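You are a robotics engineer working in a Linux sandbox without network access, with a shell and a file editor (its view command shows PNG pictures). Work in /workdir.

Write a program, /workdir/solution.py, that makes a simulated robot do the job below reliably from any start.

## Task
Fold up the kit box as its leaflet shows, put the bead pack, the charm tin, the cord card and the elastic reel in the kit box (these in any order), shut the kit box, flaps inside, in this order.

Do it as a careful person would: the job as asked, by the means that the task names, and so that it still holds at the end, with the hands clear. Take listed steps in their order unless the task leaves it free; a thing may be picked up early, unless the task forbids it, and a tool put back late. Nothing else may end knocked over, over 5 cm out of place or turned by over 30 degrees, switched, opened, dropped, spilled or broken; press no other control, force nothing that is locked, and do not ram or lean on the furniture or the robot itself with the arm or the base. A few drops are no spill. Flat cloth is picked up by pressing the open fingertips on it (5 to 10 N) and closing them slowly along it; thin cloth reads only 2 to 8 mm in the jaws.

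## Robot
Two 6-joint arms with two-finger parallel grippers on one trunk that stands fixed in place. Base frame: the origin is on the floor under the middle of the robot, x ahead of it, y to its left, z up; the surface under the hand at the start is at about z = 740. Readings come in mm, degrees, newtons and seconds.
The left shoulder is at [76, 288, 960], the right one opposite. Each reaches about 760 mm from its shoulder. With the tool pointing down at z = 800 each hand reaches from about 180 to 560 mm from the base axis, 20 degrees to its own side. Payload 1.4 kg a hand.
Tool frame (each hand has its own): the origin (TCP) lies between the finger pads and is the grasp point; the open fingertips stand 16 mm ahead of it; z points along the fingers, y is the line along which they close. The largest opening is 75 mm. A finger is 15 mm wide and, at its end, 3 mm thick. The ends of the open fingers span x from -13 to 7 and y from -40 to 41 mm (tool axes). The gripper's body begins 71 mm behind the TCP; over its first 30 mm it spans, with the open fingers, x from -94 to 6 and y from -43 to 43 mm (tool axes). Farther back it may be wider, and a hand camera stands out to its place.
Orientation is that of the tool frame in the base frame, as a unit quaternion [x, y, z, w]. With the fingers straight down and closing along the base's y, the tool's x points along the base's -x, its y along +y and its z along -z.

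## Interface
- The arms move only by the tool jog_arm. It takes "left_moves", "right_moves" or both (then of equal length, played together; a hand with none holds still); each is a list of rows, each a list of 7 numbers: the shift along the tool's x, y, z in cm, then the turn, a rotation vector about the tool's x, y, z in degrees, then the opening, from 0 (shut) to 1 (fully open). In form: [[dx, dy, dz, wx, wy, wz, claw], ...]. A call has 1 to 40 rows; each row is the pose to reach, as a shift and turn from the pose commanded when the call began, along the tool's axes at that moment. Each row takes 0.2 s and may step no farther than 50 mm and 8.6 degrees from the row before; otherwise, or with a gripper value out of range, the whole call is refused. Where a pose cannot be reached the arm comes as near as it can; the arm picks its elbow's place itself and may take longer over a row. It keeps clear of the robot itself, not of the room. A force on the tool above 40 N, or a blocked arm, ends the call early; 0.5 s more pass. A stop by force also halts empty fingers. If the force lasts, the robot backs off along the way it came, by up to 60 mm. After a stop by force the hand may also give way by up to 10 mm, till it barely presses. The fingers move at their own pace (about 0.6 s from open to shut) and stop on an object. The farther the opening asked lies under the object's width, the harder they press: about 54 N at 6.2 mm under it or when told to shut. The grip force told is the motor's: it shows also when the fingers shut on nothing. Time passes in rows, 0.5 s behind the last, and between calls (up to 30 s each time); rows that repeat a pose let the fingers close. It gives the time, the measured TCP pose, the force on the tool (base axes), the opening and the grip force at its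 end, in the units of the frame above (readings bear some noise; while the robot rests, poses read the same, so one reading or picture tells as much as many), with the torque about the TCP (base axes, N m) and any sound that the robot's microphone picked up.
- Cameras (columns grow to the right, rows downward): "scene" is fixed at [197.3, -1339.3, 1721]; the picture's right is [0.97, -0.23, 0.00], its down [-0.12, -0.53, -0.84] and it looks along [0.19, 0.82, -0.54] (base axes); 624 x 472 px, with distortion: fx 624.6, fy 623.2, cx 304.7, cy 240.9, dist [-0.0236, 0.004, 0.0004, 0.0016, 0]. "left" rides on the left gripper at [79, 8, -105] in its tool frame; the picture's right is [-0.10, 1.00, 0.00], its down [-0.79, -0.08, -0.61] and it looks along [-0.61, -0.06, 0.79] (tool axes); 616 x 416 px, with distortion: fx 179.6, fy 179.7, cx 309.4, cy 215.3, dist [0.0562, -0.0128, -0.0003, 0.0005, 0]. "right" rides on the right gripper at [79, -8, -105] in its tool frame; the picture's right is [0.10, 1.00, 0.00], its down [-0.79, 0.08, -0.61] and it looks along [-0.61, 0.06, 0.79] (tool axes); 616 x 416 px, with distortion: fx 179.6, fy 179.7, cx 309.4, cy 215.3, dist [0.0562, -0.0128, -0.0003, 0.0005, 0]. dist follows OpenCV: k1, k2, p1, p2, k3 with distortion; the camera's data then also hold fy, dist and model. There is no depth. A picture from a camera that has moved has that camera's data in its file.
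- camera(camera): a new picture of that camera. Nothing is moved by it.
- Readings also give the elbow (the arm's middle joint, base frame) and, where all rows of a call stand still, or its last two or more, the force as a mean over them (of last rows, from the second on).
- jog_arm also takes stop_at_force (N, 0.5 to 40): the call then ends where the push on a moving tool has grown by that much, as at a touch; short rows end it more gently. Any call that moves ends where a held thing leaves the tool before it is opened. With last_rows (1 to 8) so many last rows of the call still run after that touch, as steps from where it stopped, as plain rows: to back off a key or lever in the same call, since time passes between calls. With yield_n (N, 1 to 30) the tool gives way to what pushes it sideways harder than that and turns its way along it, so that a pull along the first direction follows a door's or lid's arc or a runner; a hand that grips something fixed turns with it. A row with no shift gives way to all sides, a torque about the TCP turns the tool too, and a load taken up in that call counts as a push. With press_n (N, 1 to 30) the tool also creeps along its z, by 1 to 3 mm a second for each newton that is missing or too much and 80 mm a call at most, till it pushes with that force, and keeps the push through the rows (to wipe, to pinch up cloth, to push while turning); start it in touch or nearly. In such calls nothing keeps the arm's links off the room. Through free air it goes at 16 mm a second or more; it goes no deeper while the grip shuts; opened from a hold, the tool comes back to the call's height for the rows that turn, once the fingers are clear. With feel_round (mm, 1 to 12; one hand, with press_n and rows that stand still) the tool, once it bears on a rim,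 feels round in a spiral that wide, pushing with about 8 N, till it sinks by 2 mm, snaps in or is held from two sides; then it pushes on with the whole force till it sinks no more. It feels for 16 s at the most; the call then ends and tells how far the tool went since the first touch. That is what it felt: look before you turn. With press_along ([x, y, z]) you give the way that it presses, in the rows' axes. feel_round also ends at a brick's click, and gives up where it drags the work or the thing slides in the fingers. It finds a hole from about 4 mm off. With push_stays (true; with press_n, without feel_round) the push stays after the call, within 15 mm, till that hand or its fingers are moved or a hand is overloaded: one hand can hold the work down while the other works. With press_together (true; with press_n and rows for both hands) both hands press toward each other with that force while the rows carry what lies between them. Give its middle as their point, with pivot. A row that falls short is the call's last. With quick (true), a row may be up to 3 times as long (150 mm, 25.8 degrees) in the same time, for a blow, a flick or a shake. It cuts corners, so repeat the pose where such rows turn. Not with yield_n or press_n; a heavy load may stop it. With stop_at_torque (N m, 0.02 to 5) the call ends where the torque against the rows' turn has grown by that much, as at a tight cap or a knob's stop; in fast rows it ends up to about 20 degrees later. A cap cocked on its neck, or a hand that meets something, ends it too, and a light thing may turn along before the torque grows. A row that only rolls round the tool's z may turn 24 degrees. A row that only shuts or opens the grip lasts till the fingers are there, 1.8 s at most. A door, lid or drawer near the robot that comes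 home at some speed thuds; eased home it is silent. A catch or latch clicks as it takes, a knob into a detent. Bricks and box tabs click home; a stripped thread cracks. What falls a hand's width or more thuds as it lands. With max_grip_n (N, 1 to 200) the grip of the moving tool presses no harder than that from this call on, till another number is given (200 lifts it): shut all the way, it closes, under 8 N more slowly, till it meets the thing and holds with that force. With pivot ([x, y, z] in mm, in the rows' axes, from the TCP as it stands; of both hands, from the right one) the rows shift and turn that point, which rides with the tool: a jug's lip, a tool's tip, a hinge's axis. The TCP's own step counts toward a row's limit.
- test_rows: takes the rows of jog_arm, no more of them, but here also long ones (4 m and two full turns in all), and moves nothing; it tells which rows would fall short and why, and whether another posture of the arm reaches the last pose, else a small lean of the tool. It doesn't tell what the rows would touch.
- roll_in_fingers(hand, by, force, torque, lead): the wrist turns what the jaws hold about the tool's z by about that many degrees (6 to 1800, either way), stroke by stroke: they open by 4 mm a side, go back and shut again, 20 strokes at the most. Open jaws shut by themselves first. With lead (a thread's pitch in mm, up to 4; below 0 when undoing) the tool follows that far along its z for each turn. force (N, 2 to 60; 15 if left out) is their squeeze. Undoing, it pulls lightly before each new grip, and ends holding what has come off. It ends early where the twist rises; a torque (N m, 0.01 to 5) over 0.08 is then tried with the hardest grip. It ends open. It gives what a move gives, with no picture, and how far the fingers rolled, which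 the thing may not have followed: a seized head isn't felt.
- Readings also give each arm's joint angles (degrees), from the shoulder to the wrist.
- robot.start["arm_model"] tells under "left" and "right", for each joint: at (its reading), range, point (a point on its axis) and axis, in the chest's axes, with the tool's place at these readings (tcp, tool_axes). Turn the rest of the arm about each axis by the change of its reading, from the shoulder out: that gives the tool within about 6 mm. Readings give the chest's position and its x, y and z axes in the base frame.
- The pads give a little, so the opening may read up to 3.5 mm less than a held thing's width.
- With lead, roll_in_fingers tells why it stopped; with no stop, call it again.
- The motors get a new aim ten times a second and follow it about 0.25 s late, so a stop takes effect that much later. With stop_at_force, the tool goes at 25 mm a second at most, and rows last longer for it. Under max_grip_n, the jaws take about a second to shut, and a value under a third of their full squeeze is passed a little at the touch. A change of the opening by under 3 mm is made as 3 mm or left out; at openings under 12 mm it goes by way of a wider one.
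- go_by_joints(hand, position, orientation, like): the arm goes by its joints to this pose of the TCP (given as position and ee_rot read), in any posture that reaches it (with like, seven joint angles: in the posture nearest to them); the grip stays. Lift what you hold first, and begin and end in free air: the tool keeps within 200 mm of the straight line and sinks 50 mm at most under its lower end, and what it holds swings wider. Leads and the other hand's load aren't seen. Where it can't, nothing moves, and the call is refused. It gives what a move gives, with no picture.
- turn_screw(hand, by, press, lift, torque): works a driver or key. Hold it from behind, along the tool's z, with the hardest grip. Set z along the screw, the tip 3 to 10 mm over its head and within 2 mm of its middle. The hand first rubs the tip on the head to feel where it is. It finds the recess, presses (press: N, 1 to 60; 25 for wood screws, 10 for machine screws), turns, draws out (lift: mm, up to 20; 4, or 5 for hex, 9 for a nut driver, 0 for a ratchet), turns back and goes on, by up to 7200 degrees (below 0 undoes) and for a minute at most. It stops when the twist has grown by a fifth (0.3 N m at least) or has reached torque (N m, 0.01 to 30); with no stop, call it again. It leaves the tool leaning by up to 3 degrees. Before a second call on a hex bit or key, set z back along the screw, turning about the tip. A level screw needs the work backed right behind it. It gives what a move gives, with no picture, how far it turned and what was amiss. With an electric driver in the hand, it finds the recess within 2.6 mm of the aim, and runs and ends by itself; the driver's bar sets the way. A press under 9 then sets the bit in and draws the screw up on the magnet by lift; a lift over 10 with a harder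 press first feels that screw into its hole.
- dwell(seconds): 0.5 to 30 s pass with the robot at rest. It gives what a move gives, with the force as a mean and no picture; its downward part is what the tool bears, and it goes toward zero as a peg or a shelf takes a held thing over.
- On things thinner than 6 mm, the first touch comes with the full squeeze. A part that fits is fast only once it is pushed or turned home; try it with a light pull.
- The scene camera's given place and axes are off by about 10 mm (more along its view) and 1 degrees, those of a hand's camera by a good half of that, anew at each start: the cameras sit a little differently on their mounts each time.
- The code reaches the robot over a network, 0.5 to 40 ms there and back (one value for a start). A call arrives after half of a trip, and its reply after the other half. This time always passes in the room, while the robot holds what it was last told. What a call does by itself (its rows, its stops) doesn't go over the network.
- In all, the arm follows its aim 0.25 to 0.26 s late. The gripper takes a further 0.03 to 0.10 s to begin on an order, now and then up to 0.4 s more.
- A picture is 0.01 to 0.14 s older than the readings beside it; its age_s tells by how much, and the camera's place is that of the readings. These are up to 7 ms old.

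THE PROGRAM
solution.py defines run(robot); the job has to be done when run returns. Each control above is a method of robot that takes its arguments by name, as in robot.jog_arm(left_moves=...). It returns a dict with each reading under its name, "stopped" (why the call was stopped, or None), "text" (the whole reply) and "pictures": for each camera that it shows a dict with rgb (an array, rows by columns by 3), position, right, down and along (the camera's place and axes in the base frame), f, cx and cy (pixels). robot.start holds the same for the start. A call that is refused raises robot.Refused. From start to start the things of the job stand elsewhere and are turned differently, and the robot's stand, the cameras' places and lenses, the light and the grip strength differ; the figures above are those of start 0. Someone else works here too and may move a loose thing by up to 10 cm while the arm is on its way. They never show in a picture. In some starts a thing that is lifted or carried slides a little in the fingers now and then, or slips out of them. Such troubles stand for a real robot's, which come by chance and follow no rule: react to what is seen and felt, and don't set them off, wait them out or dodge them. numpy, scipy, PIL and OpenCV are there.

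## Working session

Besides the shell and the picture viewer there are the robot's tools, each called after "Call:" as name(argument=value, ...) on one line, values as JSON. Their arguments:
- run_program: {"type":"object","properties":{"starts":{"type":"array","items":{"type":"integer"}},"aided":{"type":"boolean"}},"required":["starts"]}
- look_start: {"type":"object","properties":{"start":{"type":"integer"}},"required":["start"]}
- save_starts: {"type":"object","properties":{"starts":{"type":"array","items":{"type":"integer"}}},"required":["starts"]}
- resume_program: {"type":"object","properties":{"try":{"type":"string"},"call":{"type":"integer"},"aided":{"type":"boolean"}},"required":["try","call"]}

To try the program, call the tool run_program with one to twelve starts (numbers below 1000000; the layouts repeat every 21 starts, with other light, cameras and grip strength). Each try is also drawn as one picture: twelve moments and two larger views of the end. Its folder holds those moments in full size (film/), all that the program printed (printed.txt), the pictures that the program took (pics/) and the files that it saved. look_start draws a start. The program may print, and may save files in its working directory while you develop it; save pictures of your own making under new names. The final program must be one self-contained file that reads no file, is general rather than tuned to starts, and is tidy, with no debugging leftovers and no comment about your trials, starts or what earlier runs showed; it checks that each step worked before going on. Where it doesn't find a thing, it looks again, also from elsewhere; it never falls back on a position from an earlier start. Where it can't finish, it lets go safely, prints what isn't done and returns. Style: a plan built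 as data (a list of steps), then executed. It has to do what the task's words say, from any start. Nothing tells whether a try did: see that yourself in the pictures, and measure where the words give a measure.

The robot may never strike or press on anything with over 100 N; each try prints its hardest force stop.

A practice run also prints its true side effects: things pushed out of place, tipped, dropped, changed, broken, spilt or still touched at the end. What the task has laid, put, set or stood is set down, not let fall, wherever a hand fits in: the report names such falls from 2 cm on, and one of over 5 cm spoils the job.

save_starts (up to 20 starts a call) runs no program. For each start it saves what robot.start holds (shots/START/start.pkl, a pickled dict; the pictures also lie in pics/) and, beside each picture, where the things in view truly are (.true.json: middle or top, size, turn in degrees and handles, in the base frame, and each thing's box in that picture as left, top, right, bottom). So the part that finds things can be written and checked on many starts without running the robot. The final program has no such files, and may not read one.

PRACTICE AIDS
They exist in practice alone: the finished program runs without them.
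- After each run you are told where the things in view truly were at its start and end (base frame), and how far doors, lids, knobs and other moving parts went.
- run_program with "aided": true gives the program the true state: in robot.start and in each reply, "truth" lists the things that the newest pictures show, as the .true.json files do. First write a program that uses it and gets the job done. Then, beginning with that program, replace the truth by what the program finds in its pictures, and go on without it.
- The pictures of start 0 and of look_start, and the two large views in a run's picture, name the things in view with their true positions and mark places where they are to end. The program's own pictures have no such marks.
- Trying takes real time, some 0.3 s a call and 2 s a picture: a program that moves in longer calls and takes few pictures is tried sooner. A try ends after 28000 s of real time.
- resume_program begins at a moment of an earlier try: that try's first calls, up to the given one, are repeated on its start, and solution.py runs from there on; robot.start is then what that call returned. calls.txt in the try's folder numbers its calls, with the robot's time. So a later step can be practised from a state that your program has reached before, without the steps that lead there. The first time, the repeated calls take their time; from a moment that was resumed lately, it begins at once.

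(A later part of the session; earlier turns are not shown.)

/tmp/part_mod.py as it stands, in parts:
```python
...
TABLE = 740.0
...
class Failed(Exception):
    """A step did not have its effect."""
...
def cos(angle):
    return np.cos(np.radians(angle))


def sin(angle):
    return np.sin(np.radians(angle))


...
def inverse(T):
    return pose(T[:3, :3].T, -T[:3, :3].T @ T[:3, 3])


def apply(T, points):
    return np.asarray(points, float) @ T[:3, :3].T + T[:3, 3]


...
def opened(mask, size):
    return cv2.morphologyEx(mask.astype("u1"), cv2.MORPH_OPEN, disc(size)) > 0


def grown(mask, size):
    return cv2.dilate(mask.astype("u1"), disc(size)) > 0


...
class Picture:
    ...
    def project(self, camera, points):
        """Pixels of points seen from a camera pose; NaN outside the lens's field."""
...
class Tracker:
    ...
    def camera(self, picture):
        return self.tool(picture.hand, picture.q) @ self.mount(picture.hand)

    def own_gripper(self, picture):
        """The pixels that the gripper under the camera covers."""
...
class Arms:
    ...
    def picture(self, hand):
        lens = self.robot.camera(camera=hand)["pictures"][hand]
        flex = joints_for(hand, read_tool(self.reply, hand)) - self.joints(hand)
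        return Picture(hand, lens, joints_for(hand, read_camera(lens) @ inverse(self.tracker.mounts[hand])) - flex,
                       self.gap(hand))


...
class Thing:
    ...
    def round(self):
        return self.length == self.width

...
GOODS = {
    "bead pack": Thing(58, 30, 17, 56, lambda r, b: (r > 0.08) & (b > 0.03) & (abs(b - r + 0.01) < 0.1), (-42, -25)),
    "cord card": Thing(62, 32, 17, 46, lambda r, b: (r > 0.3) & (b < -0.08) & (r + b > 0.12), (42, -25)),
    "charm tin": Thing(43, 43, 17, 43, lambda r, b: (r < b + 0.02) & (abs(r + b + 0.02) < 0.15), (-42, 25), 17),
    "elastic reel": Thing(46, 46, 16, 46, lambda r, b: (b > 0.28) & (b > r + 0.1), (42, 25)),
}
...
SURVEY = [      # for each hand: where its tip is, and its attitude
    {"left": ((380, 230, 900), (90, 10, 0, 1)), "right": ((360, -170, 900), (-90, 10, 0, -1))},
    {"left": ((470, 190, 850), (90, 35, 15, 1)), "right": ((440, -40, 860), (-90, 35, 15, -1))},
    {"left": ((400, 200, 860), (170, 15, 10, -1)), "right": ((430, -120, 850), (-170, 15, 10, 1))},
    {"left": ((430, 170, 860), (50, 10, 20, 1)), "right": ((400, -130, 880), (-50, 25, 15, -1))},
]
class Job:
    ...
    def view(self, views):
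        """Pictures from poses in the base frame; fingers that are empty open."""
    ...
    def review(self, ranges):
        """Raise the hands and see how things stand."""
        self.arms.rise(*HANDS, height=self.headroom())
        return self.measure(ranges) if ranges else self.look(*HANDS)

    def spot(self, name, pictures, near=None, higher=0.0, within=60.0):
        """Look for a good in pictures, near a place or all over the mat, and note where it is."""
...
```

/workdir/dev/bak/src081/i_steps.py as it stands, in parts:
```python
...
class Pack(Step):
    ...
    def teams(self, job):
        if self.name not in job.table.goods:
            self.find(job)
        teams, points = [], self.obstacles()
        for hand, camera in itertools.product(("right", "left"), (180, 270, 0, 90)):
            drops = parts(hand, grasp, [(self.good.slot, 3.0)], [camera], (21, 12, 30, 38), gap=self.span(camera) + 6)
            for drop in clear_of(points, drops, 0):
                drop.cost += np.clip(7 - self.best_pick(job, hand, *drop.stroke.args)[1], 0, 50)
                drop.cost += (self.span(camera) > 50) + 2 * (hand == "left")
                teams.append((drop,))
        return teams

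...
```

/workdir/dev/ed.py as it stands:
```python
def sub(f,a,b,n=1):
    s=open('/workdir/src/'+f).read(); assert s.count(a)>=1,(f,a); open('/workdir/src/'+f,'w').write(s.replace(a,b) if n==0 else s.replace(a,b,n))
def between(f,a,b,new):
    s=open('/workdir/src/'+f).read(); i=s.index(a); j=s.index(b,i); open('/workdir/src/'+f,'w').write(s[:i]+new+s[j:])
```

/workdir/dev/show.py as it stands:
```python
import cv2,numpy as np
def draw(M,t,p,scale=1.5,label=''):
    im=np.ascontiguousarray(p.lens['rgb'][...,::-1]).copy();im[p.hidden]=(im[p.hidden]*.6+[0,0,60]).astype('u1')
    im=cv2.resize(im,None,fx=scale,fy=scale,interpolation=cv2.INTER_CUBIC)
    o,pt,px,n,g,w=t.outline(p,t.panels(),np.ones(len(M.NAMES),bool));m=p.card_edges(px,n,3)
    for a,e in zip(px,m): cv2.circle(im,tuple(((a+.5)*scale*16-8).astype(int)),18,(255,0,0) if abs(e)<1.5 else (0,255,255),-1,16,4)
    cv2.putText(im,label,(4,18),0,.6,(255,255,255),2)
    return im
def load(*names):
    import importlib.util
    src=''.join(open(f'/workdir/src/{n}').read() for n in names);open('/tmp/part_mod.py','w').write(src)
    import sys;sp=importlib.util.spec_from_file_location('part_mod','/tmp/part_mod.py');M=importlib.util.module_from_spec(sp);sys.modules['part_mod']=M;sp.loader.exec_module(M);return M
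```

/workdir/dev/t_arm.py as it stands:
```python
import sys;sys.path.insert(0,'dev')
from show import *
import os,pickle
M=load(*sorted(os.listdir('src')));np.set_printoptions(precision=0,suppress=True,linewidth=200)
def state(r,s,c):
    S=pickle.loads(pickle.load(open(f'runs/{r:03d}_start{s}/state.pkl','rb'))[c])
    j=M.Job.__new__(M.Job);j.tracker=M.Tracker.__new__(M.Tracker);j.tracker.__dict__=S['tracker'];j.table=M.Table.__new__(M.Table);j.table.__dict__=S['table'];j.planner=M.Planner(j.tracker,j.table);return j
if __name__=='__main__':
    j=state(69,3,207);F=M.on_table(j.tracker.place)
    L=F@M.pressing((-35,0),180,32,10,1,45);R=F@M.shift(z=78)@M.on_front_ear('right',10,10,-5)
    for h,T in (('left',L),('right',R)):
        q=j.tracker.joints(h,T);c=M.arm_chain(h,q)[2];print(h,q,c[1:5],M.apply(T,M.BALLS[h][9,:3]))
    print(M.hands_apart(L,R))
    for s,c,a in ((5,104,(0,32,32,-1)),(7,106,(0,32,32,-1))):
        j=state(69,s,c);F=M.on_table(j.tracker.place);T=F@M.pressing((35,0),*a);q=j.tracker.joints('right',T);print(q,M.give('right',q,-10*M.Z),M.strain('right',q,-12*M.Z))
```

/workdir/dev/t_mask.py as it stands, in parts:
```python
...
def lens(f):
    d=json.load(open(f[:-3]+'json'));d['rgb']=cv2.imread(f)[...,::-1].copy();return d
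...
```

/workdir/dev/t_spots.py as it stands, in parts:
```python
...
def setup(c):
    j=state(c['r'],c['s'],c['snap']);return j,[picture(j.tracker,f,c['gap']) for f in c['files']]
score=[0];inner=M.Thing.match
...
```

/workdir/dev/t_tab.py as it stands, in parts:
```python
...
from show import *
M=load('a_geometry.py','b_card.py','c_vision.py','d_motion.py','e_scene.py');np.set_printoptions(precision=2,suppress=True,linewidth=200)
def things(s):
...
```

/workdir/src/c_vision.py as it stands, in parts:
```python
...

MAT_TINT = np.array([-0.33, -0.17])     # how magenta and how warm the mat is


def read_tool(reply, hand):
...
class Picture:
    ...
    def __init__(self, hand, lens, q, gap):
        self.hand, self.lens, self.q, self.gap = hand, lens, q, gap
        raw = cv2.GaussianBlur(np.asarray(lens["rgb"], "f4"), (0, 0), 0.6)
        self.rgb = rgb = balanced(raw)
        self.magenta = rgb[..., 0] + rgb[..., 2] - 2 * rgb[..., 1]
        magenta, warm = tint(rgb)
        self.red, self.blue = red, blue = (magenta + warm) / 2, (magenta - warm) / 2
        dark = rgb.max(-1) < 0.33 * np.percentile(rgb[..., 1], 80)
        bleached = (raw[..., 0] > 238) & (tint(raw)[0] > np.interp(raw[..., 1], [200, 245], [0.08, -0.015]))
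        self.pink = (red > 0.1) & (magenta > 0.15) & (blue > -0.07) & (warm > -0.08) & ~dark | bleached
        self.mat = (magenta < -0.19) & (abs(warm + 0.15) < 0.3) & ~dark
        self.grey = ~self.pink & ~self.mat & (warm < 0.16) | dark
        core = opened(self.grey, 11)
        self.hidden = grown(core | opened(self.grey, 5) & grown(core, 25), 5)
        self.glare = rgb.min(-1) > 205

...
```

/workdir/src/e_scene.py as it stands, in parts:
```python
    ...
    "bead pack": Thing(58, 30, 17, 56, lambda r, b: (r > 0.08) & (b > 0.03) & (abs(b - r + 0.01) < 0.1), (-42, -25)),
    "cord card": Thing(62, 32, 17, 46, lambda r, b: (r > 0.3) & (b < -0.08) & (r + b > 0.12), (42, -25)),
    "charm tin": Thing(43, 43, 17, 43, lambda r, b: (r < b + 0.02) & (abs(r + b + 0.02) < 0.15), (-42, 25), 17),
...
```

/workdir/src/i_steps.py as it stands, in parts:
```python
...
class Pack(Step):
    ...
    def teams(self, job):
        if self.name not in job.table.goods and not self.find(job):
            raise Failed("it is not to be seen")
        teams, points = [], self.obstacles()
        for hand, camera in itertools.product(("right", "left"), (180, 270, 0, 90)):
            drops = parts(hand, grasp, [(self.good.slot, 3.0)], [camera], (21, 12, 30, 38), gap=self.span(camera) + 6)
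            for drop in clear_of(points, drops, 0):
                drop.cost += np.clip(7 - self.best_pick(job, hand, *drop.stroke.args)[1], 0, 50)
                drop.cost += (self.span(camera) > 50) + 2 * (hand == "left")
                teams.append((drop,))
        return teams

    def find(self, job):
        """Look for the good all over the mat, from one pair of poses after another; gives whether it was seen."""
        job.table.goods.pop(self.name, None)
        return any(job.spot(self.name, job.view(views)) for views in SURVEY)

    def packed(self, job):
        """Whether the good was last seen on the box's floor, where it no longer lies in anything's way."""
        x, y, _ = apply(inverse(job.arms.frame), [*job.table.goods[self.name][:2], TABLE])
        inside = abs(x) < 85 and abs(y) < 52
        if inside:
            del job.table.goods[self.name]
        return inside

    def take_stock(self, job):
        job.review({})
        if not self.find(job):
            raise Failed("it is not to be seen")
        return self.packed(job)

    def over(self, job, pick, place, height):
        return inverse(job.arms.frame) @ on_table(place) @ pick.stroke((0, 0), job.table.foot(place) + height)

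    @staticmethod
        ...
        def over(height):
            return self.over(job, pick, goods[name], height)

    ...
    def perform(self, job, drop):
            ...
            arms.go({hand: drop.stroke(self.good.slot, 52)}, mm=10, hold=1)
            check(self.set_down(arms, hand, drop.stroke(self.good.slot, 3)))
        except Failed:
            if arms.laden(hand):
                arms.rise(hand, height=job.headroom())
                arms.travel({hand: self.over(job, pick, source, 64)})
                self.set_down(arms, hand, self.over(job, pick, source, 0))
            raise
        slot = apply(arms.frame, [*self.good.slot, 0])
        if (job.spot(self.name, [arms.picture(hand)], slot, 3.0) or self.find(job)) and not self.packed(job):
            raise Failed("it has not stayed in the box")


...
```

```bash
cd /workdir && python3 - <<'E'
import pickle
C=pickle.load(open('dev/spots.pkl','rb'))
for i in (234,399,400,401,402,403,449,318):
    c=C[i];print(i,c['r'],c['s'],c['n'],c['name'],c['kind'],c['snap'],len(c['files']),c['true'])
print(len(C))
E
cat > dev/t_m.py <<'E'
"masks of cases: t_m.py idx[:k] ..."
from t_spots import *
C=pickle.load(open('dev/spots.pkl','rb'));ims=[]
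for a in sys.argv[1:]:
    i,*k=a.split(':');c=C[int(i)];j,pics=setup(c);g=M.GOODS[c['name']];t=j.tracker
    for kk in (list(map(int,k)) or [0]):
        p=pics[kk];m=M.good_mask(t,p,g) if hasattr(M,'good_mask') else None
        col=M.opened(g.colour(p.red,p.blue)&~t.own_gripper(p),3)
        if m is None:
            gl=(p.blue>0.06)&(p.rgb[...,1]>140)&M.grown(M.opened(col,7),41);m=~M.opened(~(col|gl),15)
        raw=p.lens['rgb'][...,::-1].copy();v=raw.copy();v[m]=(0,255,255);v[col]=(0,0,255)
        x=p.project(t.camera(p),np.array([*c['true'][:2],763.]))
        if np.isfinite(x).all(): cv2.circle(v,tuple(int(q) for q in x),3,(255,0,0),-1)
        ims.append(cv2.resize(np.hstack([raw,v]),None,fx=.62,fy=.62,interpolation=cv2.INTER_AREA))
if len(ims)%2: ims.append(0*ims[0])
cv2.imwrite('v/m.png',np.vstack([np.hstack(ims[i:i+2]) for i in range(0,len(ims),2)]))
E
cd /workdir && python3 dev/t_m.py 399 400 234 449:1:3:5:7:9 && echo ok
```

```text
234 81 148 436 charm tin close 431 1 [ 394. -184. -126.]
399 82 168 412 charm tin close 408 1 [ 554. -187.   92.]
400 82 168 414 charm tin close 408 1 [ 554. -187.   92.]
401 82 168 423 charm tin far 425 2 [ 551. -186.   92.]
402 82 168 427 charm tin close 425 1 [ 551. -186.   92.]
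403 82 168 436 charm tin far 438 2 [ 551. -186.   92.]
449 82 175 12 charm tin survey 14 10 [541. -76.  59.]
318 81 163 12 bead pack survey 14 10 [524. -13. 114.]
601
ok
```

View /workdir/v/m.png

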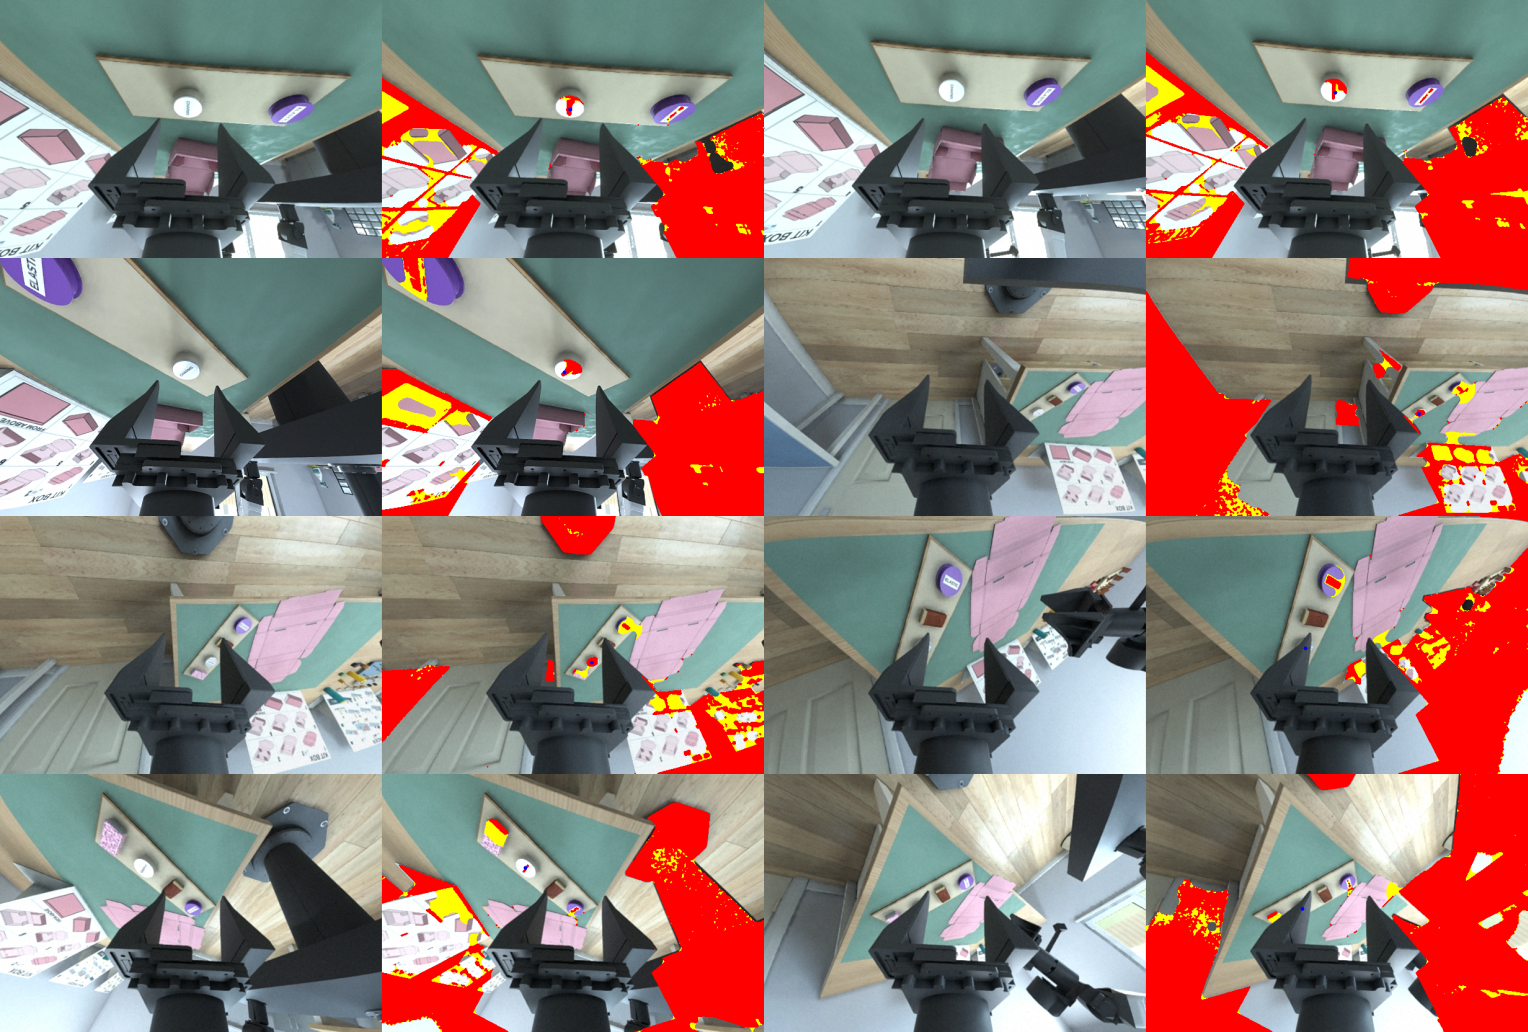

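```bash
cd /workdir && cat > dev/t_v.py <<'E'
"pixel values on the tin's top and on the board around"
from t_spots import *
C=pickle.load(open('dev/spots.pkl','rb'))
I=[i for i,c in enumerate(C) if c['name']=='charm tin' and c['kind']=='close']
seen=set()
for i in I:
    c=C[i]
    if c['s'] in seen and i!=234: continue
    seen.add(c['s'])
    j,pics=setup(c);p=pics[0];t=j.tracker;g=M.GOODS['charm tin']
    j.spot('charm tin',pics,c['true']);pl=score[0][0] if score[0][1]>.5 else c['true']
    a=np.linspace(0,6.28,24)
    def ring(r,z): return p.project(t.camera(p),np.c_[pl[0]+r*np.cos(a),pl[1]+r*np.sin(a),np.full(24,z)])
    def val(x):
        x=x[np.isfinite(x).all(1)].round().astype(int);x=x[(x[:,0]>=0)&(x[:,0]<616)&(x[:,1]>=0)&(x[:,1]<416)]
        return np.median(p.lens['rgb'][x[:,1],x[:,0]],0).astype(int),np.median(p.red[x[:,1],x[:,0]]),np.median(p.blue[x[:,1],x[:,0]])
    A,B=val(ring(13,763)),val(ring(36,746))
    print(i,c['s'],'%.2f'%score[0][1],A[0],'r%.2f b%.2f'%A[1:],'| board',B[0],'r%.2f b%.2f'%B[1:])
E
python3 dev/t_v.py
```

```text
8 106 0.94 [201 215 231] r-0.05 b0.03 | board [169 166 154] r0.02 b-0.11
20 108 0.95 [254 254 254] r-0.04 b0.02 | board [198 187 166] r0.02 b-0.10
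36 110 0.96 [197 196 196] r-0.06 b0.04 | board [163 150 129] r0.01 b-0.10
63 118 0.95 [202 209 212] r-0.05 b0.05 | board [177 170 148] r0.02 b-0.10
90 122 0.94 [198 217 220] r-0.06 b0.03 | board [156 160 141] r0.02 b-0.11
105 124 0.94 [192 208 215] r-0.06 b0.05 | board [151 151 133] r0.02 b-0.10
117 126 0.92 [89 94 96] r-0.06 b0.05 | board [145 143 126] r0.02 b-0.11
132 128 0.95 [198 201 199] r-0.07 b0.03 | board [146 137 120] r0.02 b-0.11
144 133 0.95 [184 190 190] r-0.07 b0.06 | board [137 129 109] r0.02 b-0.12
160 135 0.95 [121 134 145] r-0.06 b0.06 | board [142 144 132] r0.02 b-0.10
174 136 0.95 [236 241 236] r-0.15 b0.10 | board [221 187 153] r0.02 b-0.11
185 137 0.95 [228 236 243] r-0.05 b0.01 | board [171 160 144] r0.02 b-0.10
201 140 0.94 [140 147 156] r-0.08 b0.07 | board [156 151 136] r0.00 b-0.09
213 141 0.93 [255 255 255] r-0.03 b0.03 | board [204 195 170] r0.02 b-0.11
233 148 0.80 [208 228 243] r-0.05 b0.02 | board [165 169 158] r0.02 b-0.10
234 148 0.47 [247 255 255] r0.01 b-0.04 | board [181 187 177] r0.02 b-0.11
245 150 0.96 [221 228 224] r-0.04 b0.05 | board [179 173 146] r0.02 b-0.09
263 151 0.95 [221 230 236] r-0.05 b0.03 | board [169 165 146] r0.02 b-0.10
275 152 0.95 [182 197 193] r-0.11 b0.08 | board [146 139 117] r0.01 b-0.10
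290 153 0.93 [207 207 204] r-0.05 b0.04 | board [161 149 130] r0.02 b-0.11
302 159 0.51 [241 254 254] r-0.02 b-0.03 | board [184 186 173] r0.02 b-0.10
314 160 0.95 [145 159 173] r-0.06 b0.05 | board [154 161 155] r0.01 b-0.10
326 163 0.62 [247 250 252] r-0.02 b-0.02 | board [200 197 180] r0.01 b-0.11
338 164 0.95 [220 230 236] r-0.04 b0.02 | board [165 162 144] r0.02 b-0.10
353 165 0.95 [155 168 176] r-0.06 b0.06 | board [164 166 154] r0.01 b-0.10
368 166 0.88 [150 161 162] r-0.10 b0.05 | board [178 175 160] r0.00 b-0.09
383 167 0.91 [218 220 217] r-0.07 b0.05 | board [192 181 154] r0.00 b-0.10
398 168 0.69 [229 253 255] r-0.02 b-0.00 | board [169 178 164] r0.01 b-0.10
425 169 0.93 [178 200 203] r-0.09 b0.07 | board [137 137 115] r0.02 b-0.10
441 170 0.95 [179 194 206] r-0.06 b0.04 | board [159 158 145] r0.02 b-0.11
468 176 0.95 [214 227 234] r-0.06 b0.03 | board [160 158 141] r0.02 b-0.10
486 177 0.95 [205 219 222] r-0.04 b0.04 | board [156 156 140] r0.02 b-0.10
502 178 0.94 [168 167 165] r-0.05 b0.05 | board [178 165 139] r0.02 b-0.10
522 179 0.94 [171 186 192] r-0.07 b0.04 | board [137 139 125] r0.01 b-0.10
540 182 0.94 [114 117 117] r-0.06 b0.05 | board [135 130 110] r0.01 b-0.11
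558 183 0.94 [208 214 206] r-0.06 b0.05 | board [152 140 115] r0.03 b-0.12
575 184 0.94 [214 220 226] r-0.07 b0.06 | board [158 149 131] r0.01 b-0.09
595 188 0.90 [140 149 147] r-0.07 b0.05 | board [153 153 132] r-0.00 b-0.09
```

```bash
cd /workdir && cat dev/ed.py | head -20; cat dev/ds.py | head -50
```

```text
def sub(f,a,b,n=1):
    s=open('/workdir/src/'+f).read(); assert s.count(a)>=1,(f,a); open('/workdir/src/'+f,'w').write(s.replace(a,b) if n==0 else s.replace(a,b,n))
def between(f,a,b,new):
    s=open('/workdir/src/'+f).read(); i=s.index(a); j=s.index(b,i); open('/workdir/src/'+f,'w').write(s[:i]+new+s[j:])
"scan cases from run logs: tracker, pictures, ranges' names, true angles"
import sys,re,os,json,pickle,glob;sys.path.insert(0,'dev')
from t_arm import *
SH={"LS":"left side","RS":"right side","lfe":"left front ear","rfe":"right front ear","lbe":"left back ear","rbe":"right back ear","fw":"front wall","wt":"wall top","iw":"inner wall","bw":"back wall","lid":"lid","flap":"flap","lw":"left wing","rw":"right wing"}
def picmap(d):
    calls=[int(l.split()[0]) for l in open(d+'/calls.txt') if l.split()[-1]=='camera']
    files=sorted([f for f in glob.glob(d+'/pics/*.png') if not os.path.basename(f).startswith('000')],key=lambda f:int(os.path.basename(f).split('_')[0]))
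    return dict(zip(calls,files)) if len(calls)==len(files) else dict(zip(calls[::-1],files[::-1]))
def picture(t,f,gap=0):
    hand=f.split('_')[-1][:-4];lens=json.load(open(f[:-4]+'.json'));lens['rgb']=cv2.imread(f)[...,::-1].copy()
    for k in ('position','right','down','along'): lens[k]=np.array(lens[k],float)
    return M.Picture(hand,lens,M.joints_for(hand,M.read_camera(lens)@M.inverse(t.mounts[hand])),gap)
def cases(r,s):
    d=f'runs/{r:03d}_start{s}';P=picmap(d);S=pickle.load(open(d+'/state.pkl','rb'));true={};out=[];look=None
    for l in open(d+'/log.txt'):
        if l[0].isdigit():
            true.update({SH[n]:float(v) for n,v in re.findall(r' (\w+)=(-?\d+)',l) if n in SH})
        m=re.match(r'   look@(\d+) ok n(\d+) .*place\(([-\d,]+)\)',l)
        if m: look=int(m[1]),int(m[2]),list(map(float,m[3].split(',')))
        if l.startswith('   scanned') and look:
            got={SH[n]:(float(a),float(b)) for n,a,b in re.findall(r'(\w+)=(-?\d+)\((-?\d+)\)',l)}
            true.update({n:b for n,(a,b) in got.items() if b>-90})
            c=min(S,key=lambda c:abs(c-look[0]+0.5));b=max([k for k in S if k<look[0]] or [c])
            out.append(dict(r=r,s=s,call=look[0],files=[P[k] for k in range(look[0]-look[1]+1,look[0]+1)],place=look[2],got=got,true=dict(true),snap=c,before=b))
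    return out
def setup(c):
    j=state(c['r'],c['s'],c['snap']);t=j.tracker;t.expect_angles({n:c['true'].get(n,0) for n in M.CREASES},2.0)
    pics=[picture(t,f) for f in c['files']];t.expect_place(c['place'],4,2)
    for p in pics: t.move_on(p);t.update(p,list(c['got']))
    return t,pics
if __name__=='__main__':
    C=[c for r in (69,72) for d in sorted(glob.glob(f'runs/{r:03d}_start*')) if os.path.exists(d+'/state.pkl') for c in cases(r,int(d.split('start')[1]))]
    pickle.dump(C,open('dev/cases.pkl','wb'));print(len(C))
    for i,c in enumerate(C):
        if any(abs(a-b)>9 and b>-90 for a,b in c['got'].values()): print(i,c['r'],c['s'],c['call'],{n:v for n,v in c['got'].items()})
```

```bash
cd /workdir && cp -r src dev/bak/src082 && echo BASE && python3 dev/t_spots.py && python3 - <<'E'
import sys;sys.path.insert(0,'dev')
from ed import *
sub('c_vision.py','''        self.red, self.blue = red, blue = (magenta + warm) / 2, (magenta - warm) / 2
''','''        red, blue = (magenta + warm) / 2, (magenta - warm) / 2
        overexposed = raw[..., 1:].min(-1) > 238
        self.red, self.blue = np.where(overexposed, WHITE[0], red), np.where(overexposed, WHITE[1], blue)
''')
sub('c_vision.py','''MAT_TINT = np.array([-0.33, -0.17])     # how magenta and how warm the mat is
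''','''MAT_TINT = np.array([-0.33, -0.17])     # how magenta and how warm the mat is
WHITE = (-0.06, 0.04)                   # how red and how blue white things are
''')
E
echo NEUTRAL && python3 dev/t_spots.py
```

```text
BASE
bead pack survey 45 err 2.8 score [63. 70. 78.] 318:163/4mm/0.47
bead pack far 10 err 6.7 score [73. 75. 75.] 
bead pack close 90 err 5.4 score [78. 86. 90.] 
bead pack box 11 err 7.6 score [48. 56. 60.] 419:169/11mm/0.46 461:176/19mm/0.56 552:183/16mm/0.50
cord card survey 45 err 3.2 score [56. 62. 68.] 
cord card far 22 err 5.0 score [29. 33. 39.] 423:169/4mm/0.31 424:169/6mm/0.43 465:176/26mm/0.40 466:176/5mm/0.36 467:176/30mm/0.43 484:177/3mm/0.36 485:177/1mm/0.47 518:179/4mm/0.34 519:179/5mm/0.39 520:179/5mm/0.30 521:179/5mm/0.39 538:182/156mm/0.27 556:183/6mm/0.31 591:188/3mm/0.33 592:188/5mm/0.29 593:188/3mm/0.35 594:188/4mm/0.41
cord card close 76 err 5.8 score [69. 71. 74.] 262:151/16mm/0.64
cord card box 11 err 5.8 score [ 0.  1. 13.] 396:168/0mm/0.00 422:169/6mm/0.29 440:170/19mm/0.63 464:176/12mm/0.13 483:177/3mm/0.38 517:179/6mm/0.35 537:182/0mm/0.00 555:183/16mm/0.02 573:184/0mm/0.00 590:188/10mm/0.12
charm tin survey 45 err 2.8 score [66. 77. 80.] 449:175/67mm/0.51
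charm tin far 9 err 5.1 score [79. 80. 80.] 
charm tin close 93 err 6.0 score [26. 90. 94.] 234:148/11mm/0.47 399:168/7mm/0.31 400:168/6mm/0.40 402:168/8mm/0.25 405:168/9mm/0.26 406:168/7mm/0.25 408:168/8mm/0.22 411:168/9mm/0.25 412:168/8mm/0.21
charm tin box 10 err 2.5 score [67. 87. 93.] 
elastic reel survey 45 err 2.8 score [71. 77. 82.] 
elastic reel far 3 err 3.6 score [75. 79. 84.] 
elastic reel close 76 err 6.3 score [81. 89. 92.] 371:166/11mm/0.38 429:169/16mm/0.81
elastic reel box 10 err 1.7 score [75. 90. 93.] 
NEUTRAL
bead pack survey 45 err 2.8 score [63. 70. 78.] 318:163/4mm/0.47
bead pack far 10 err 6.7 score [73. 75. 75.] 
bead pack close 90 err 5.4 score [78. 86. 90.] 
bead pack box 11 err 7.6 score [48. 56. 60.] 419:169/11mm/0.46 461:176/19mm/0.56 552:183/16mm/0.50
cord card survey 45 err 3.2 score [56. 62. 68.] 
cord card far 22 err 5.0 score [29. 33. 39.] 423:169/4mm/0.31 424:169/6mm/0.43 465:176/26mm/0.40 466:176/5mm/0.36 467:176/30mm/0.43 484:177/3mm/0.36 485:177/1mm/0.47 518:179/4mm/0.34 519:179/5mm/0.39 520:179/5mm/0.30 521:179/5mm/0.39 538:182/156mm/0.27 556:183/6mm/0.31 591:188/3mm/0.33 592:188/5mm/0.29 593:188/3mm/0.35 594:188/4mm/0.41
cord card close 76 err 5.8 score [69. 71. 74.] 262:151/16mm/0.64
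cord card box 11 err 5.8 score [ 0.  1. 13.] 396:168/0mm/0.00 422:169/6mm/0.29 440:170/19mm/0.63 464:176/12mm/0.13 483:177/3mm/0.38 517:179/6mm/0.35 537:182/0mm/0.00 555:183/16mm/0.02 573:184/0mm/0.00 590:188/10mm/0.12
charm tin survey 45 err 2.8 score [74. 79. 81.] 
charm tin far 9 err 5.1 score [79. 80. 80.] 
charm tin close 93 err 5.1 score [88. 92. 94.] 
charm tin box 10 err 2.5 score [75. 87. 93.] 
elastic reel survey 45 err 2.8 score [71. 77. 82.] 
elastic reel far 3 err 3.6 score [75. 79. 84.] 
elastic reel close 76 err 6.3 score [78. 89. 92.] 371:166/12mm/0.25 429:169/16mm/0.81
elastic reel box 10 err 1.7 score [75. 90. 93.] 
```

```bash
cd /workdir && python3 dev/t_m.py 396 537 573 590 521:0:1 371 419 && echo ok
```

```text
ok
```

View /workdir/v/m.png

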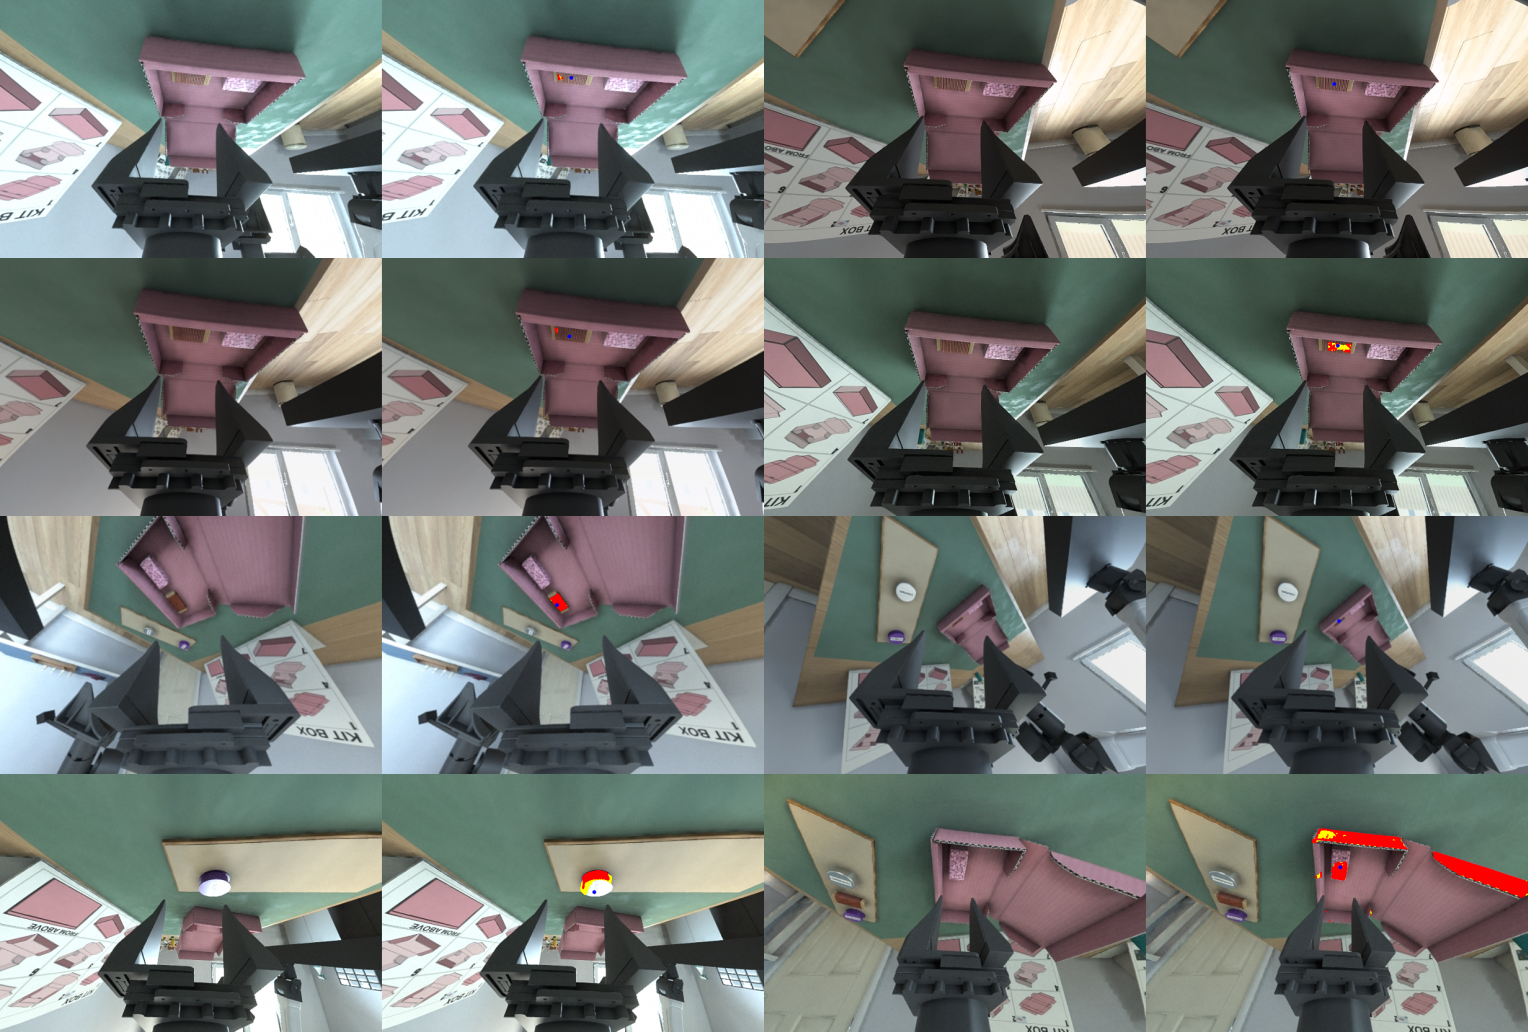

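```bash
cd /workdir && python3 - <<'E'
import sys;sys.path.insert(0,'dev')
from ed import *
sub('c_vision.py','WHITE = (-0.06, 0.04) ','WHITE = (-0.07, 0.07) ')
sub('e_scene.py','(r > 0.3) & (b < -0.08) & (r + b > 0.12)','(r > 0.24) & (b < -0.07) & (r + b > 0.1)')
E
python3 dev/t_spots.py; python3 dev/t_goods.py
```

```text
bead pack survey 45 err 2.8 score [64. 71. 78.] 318:163/4mm/0.48
bead pack far 10 err 7.3 score [69. 72. 74.] 
bead pack close 90 err 5.4 score [81. 86. 90.] 
bead pack box 11 err 7.6 score [48. 56. 60.] 419:169/11mm/0.46 461:176/19mm/0.56 552:183/16mm/0.50
cord card survey 45 err 3.2 score [59. 65. 70.] 
cord card far 22 err 5.1 score [28. 36. 40.] 423:169/4mm/0.35 424:169/6mm/0.45 465:176/6mm/0.36 466:176/4mm/0.37 467:176/30mm/0.43 484:177/1mm/0.39 485:177/1mm/0.50 518:179/4mm/0.36 519:179/5mm/0.41 520:179/5mm/0.32 521:179/5mm/0.42 538:182/156mm/0.27 556:183/4mm/0.37 591:188/4mm/0.34 592:188/30mm/0.28 593:188/3mm/0.35 594:188/4mm/0.42
cord card close 76 err 5.7 score [71. 74. 77.] 
cord card box 11 err 6.3 score [ 1. 13. 26.] 396:168/16mm/0.21 422:169/6mm/0.30 440:170/19mm/0.63 464:176/6mm/0.26 483:177/3mm/0.40 517:179/5mm/0.38 537:182/0mm/0.00 555:183/9mm/0.04 573:184/21mm/0.02 590:188/9mm/0.22
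charm tin survey 45 err 2.8 score [74. 79. 81.] 
charm tin far 9 err 5.1 score [79. 80. 80.] 
charm tin close 93 err 5.1 score [88. 92. 94.] 
charm tin box 10 err 2.5 score [75. 87. 93.] 
elastic reel survey 45 err 2.8 score [71. 78. 83.] 
elastic reel far 3 err 3.6 score [75. 79. 84.] 
elastic reel close 76 err 6.3 score [84. 90. 92.] 429:169/16mm/0.81
elastic reel box 10 err 1.7 score [75. 90. 93.] 
bead pack 93 [(226, 32.0)]
cord card 95 [(237, inf), (238, inf), (243, 65.0), (256, 53.0), (279, inf), (4, 61.0)]
charm tin 97 [(12, 65.0)]
elastic reel 79 []
```

```bash
cd /workdir && head -12 dev/t_plan.py && cp -r src /tmp/src_new && cp dev/bak/src082/*.py src/ && python3 dev/t_goods.py; cp /tmp/src_new/*.py src/
```

```text
import sys,pickle,time,glob,os;sys.path.insert(0,'dev')
from show import *
M=load(*sorted(os.listdir('src')));np.set_printoptions(precision=0,suppress=True,linewidth=200)
D=pickle.load(open('dev/tabs.pkl','rb'))
def mkjob(s):
    j=M.Job.__new__(M.Job);j.tracker=M.Tracker.__new__(M.Tracker);j.tracker.__dict__=pickle.loads(pickle.dumps(D[s][0]));j.table=M.Table.__new__(M.Table);j.table.__dict__=pickle.loads(pickle.dumps(D[s][1]));j.planner=M.Planner(j.tracker,j.table);return j
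short=lambda st:''.join(w[0] for w in st.title.split()[1:] if w not in('the','up','in','box','and')) or 'shut'
def sim(s,verbose=False):
    j=mkjob(s);t0=time.time();out=[]
    for i,st in enumerate(M.PLAN):
        for _ in range(6):
            team,m=j.planner.choose(st.teams(j))
bead pack 93 [(226, 44.0), (247, 69.0)]
cord card 95 [(214, inf), (216, inf), (237, inf), (238, inf), (243, 65.0), (256, 52.0), (260, 27.0), (261, inf), (268, inf), (279, inf), (4, 61.0), (8, 25.0)]
charm tin 97 [(12, 65.0), (265, inf)]
elastic reel 79 []
```

```bash
cd /workdir && python3 - <<'E'
import sys;sys.path.insert(0,'dev')
from ed import *
sub('i_steps.py','''        slot = apply(arms.frame, [*self.good.slot, 0])
        if (job.spot(self.name, [arms.picture(hand)], slot, 3.0) or self.find(job)) and not self.packed(job):
            raise Failed("it has not stayed in the box")
''','')
between('i_steps.py','    def find(self, job):','    def over(self, job, pick','''    def find(self, job):
        """Look for the good all over the mat, from one pair of poses after another, and for the rest on the way."""
        job.table.goods.pop(self.name, None)
        for views in SURVEY:
            pictures = job.view(views)
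            for name, place in job.table.goods.items():
                if not job.spot(name, pictures, place):
                    job.spot(name, pictures)
            if job.spot(self.name, pictures):
                return
        raise Failed("it is not to be seen")

    def take_stock(self, job):
        job.review({})
        self.find(job)
        x, y, _ = apply(inverse(job.arms.frame), [*job.table.goods[self.name][:2], TABLE])
        inside = abs(x) < 85 and abs(y) < 52
        if inside:
            del job.table.goods[self.name]
        return inside

''')
sub('i_steps.py','''        if self.name not in job.table.goods and not self.find(job):
            raise Failed("it is not to be seen")
''','''        if self.name not in job.table.goods:
            self.find(job)
''')
E
grep -n "stop\|F(" runs/082_start170/log.txt | grep -v "F(.*)" | head; grep -n -i "stopped\|STOP" runs/082_start170/log.txt runs/082_start183/log.txt | head; cat dev/w.sh; grep -n "== \|right front ear" runs/082_start177/log.txt runs/082_start177/printed.txt | head -20
```

```text
runs/082_start170/log.txt:147:145 p1831 L(-89,-27,24)e(5,-2,-3)g6 R(26,1,13)e(-9,1,12)F(0,0,-10) lfe=162 LS=82 box(-4,-1,0;1;t0) !! stopped in row 29 (right hand): the force on the tool passed its limit at 40 N (the readings are from after the stop); the commanded pose is now the measured one
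runs/082_start183/log.txt:232:226 draw_in/grip_ligh L(-95,26,19)e(0,-1,-0)F(0,3,-12)g2G51 R(9,-62,10)e(-1,-1,-9)g9G7 iw=109 box(-2,-1,0;1;t0) !! stopped in row 5 (left hand): the force on the tool passed its limit at 40 N (the readings are from after the stop); the commanded pose is now the measured one
#!/bin/bash
# w.sh RUN START FROM TO [width]: log between two calls, holder left out
awk -v a=$3 -v b=$4 '/^[0-9]/{n=$1+0} n>b{exit} n>=a&&!/get_in_st/' $(printf "/workdir/runs/%03d_start%s/log.txt" $1 $2) | sed -E 's/ [LR]\([^)]*\)e\([^)]*\)F\([^)]*\)g2G[456].//; s/-0([,)])/0\1/g; s/ p[0-9]+\// /; s/ roll\/follow/ f/' | cut -c1-${5:-140} | head -70
runs/082_start177/log.txt:10:== 0 fold up the left side @14 16s real 47s
runs/082_start177/log.txt:67:== 1 fold up the right side @69 99s real 344s
runs/082_start177/log.txt:132:== 2 fold in the left back ear @131 196s real 658s
runs/082_start177/log.txt:150:== 3 fold in the left front ear @148 215s real 719s
runs/082_start177/log.txt:167:== 4 fold in the right back ear @164 245s real 818s
runs/082_start177/log.txt:184:== 5 fold in the right front ear @180 267s real 893s
runs/082_start177/log.txt:226:== 6 raise and lock the front wall @220 324s real 1075s
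runs/082_start177/log.txt:287:== 7 fold up the flap @279 429s real 1461s
runs/082_start177/log.txt:318:== 8 fold up the left wing @308 465s real 1571s
runs/082_start177/log.txt:349:== 9 fold up the right wing @337 512s real 1707s
runs/082_start177/log.txt:391:== 10 raise the lid @376 579s real 1921s
runs/082_start177/log.txt:426:== 11 put the bead pack in the box @409 641s real 2145s
runs/082_start177/log.txt:449:== 12 put the cord card in the box @429 670s real 2222s
runs/082_start177/log.txt:477:== 13 put the charm tin in the box @456 703s real 2314s
runs/082_start177/log.txt:500:== 14 put the elastic reel in the box @476 730s real 2386s
runs/082_start177/log.txt:523:== 15 shut the box @496 757s real 2454s
runs/082_start177/log.txt:571:== end @543 812s real 2648s {'lfe': 89.6, 'LS': 90.2, 'lbe': 89.5, 'fw': 89.3, 'wt': 83.7, 'iw': 95.3, 'lw': 94.9, 'bw': 89.0, 'lid': 94.3, 'rfe': 89.5, 'flap': 85.7, 'RS': 88.7, 'rbe': 89.5, 'rw': 98.5}
runs/082_start177/printed.txt:1:fold in the right front ear: it stands at -8 degrees
```

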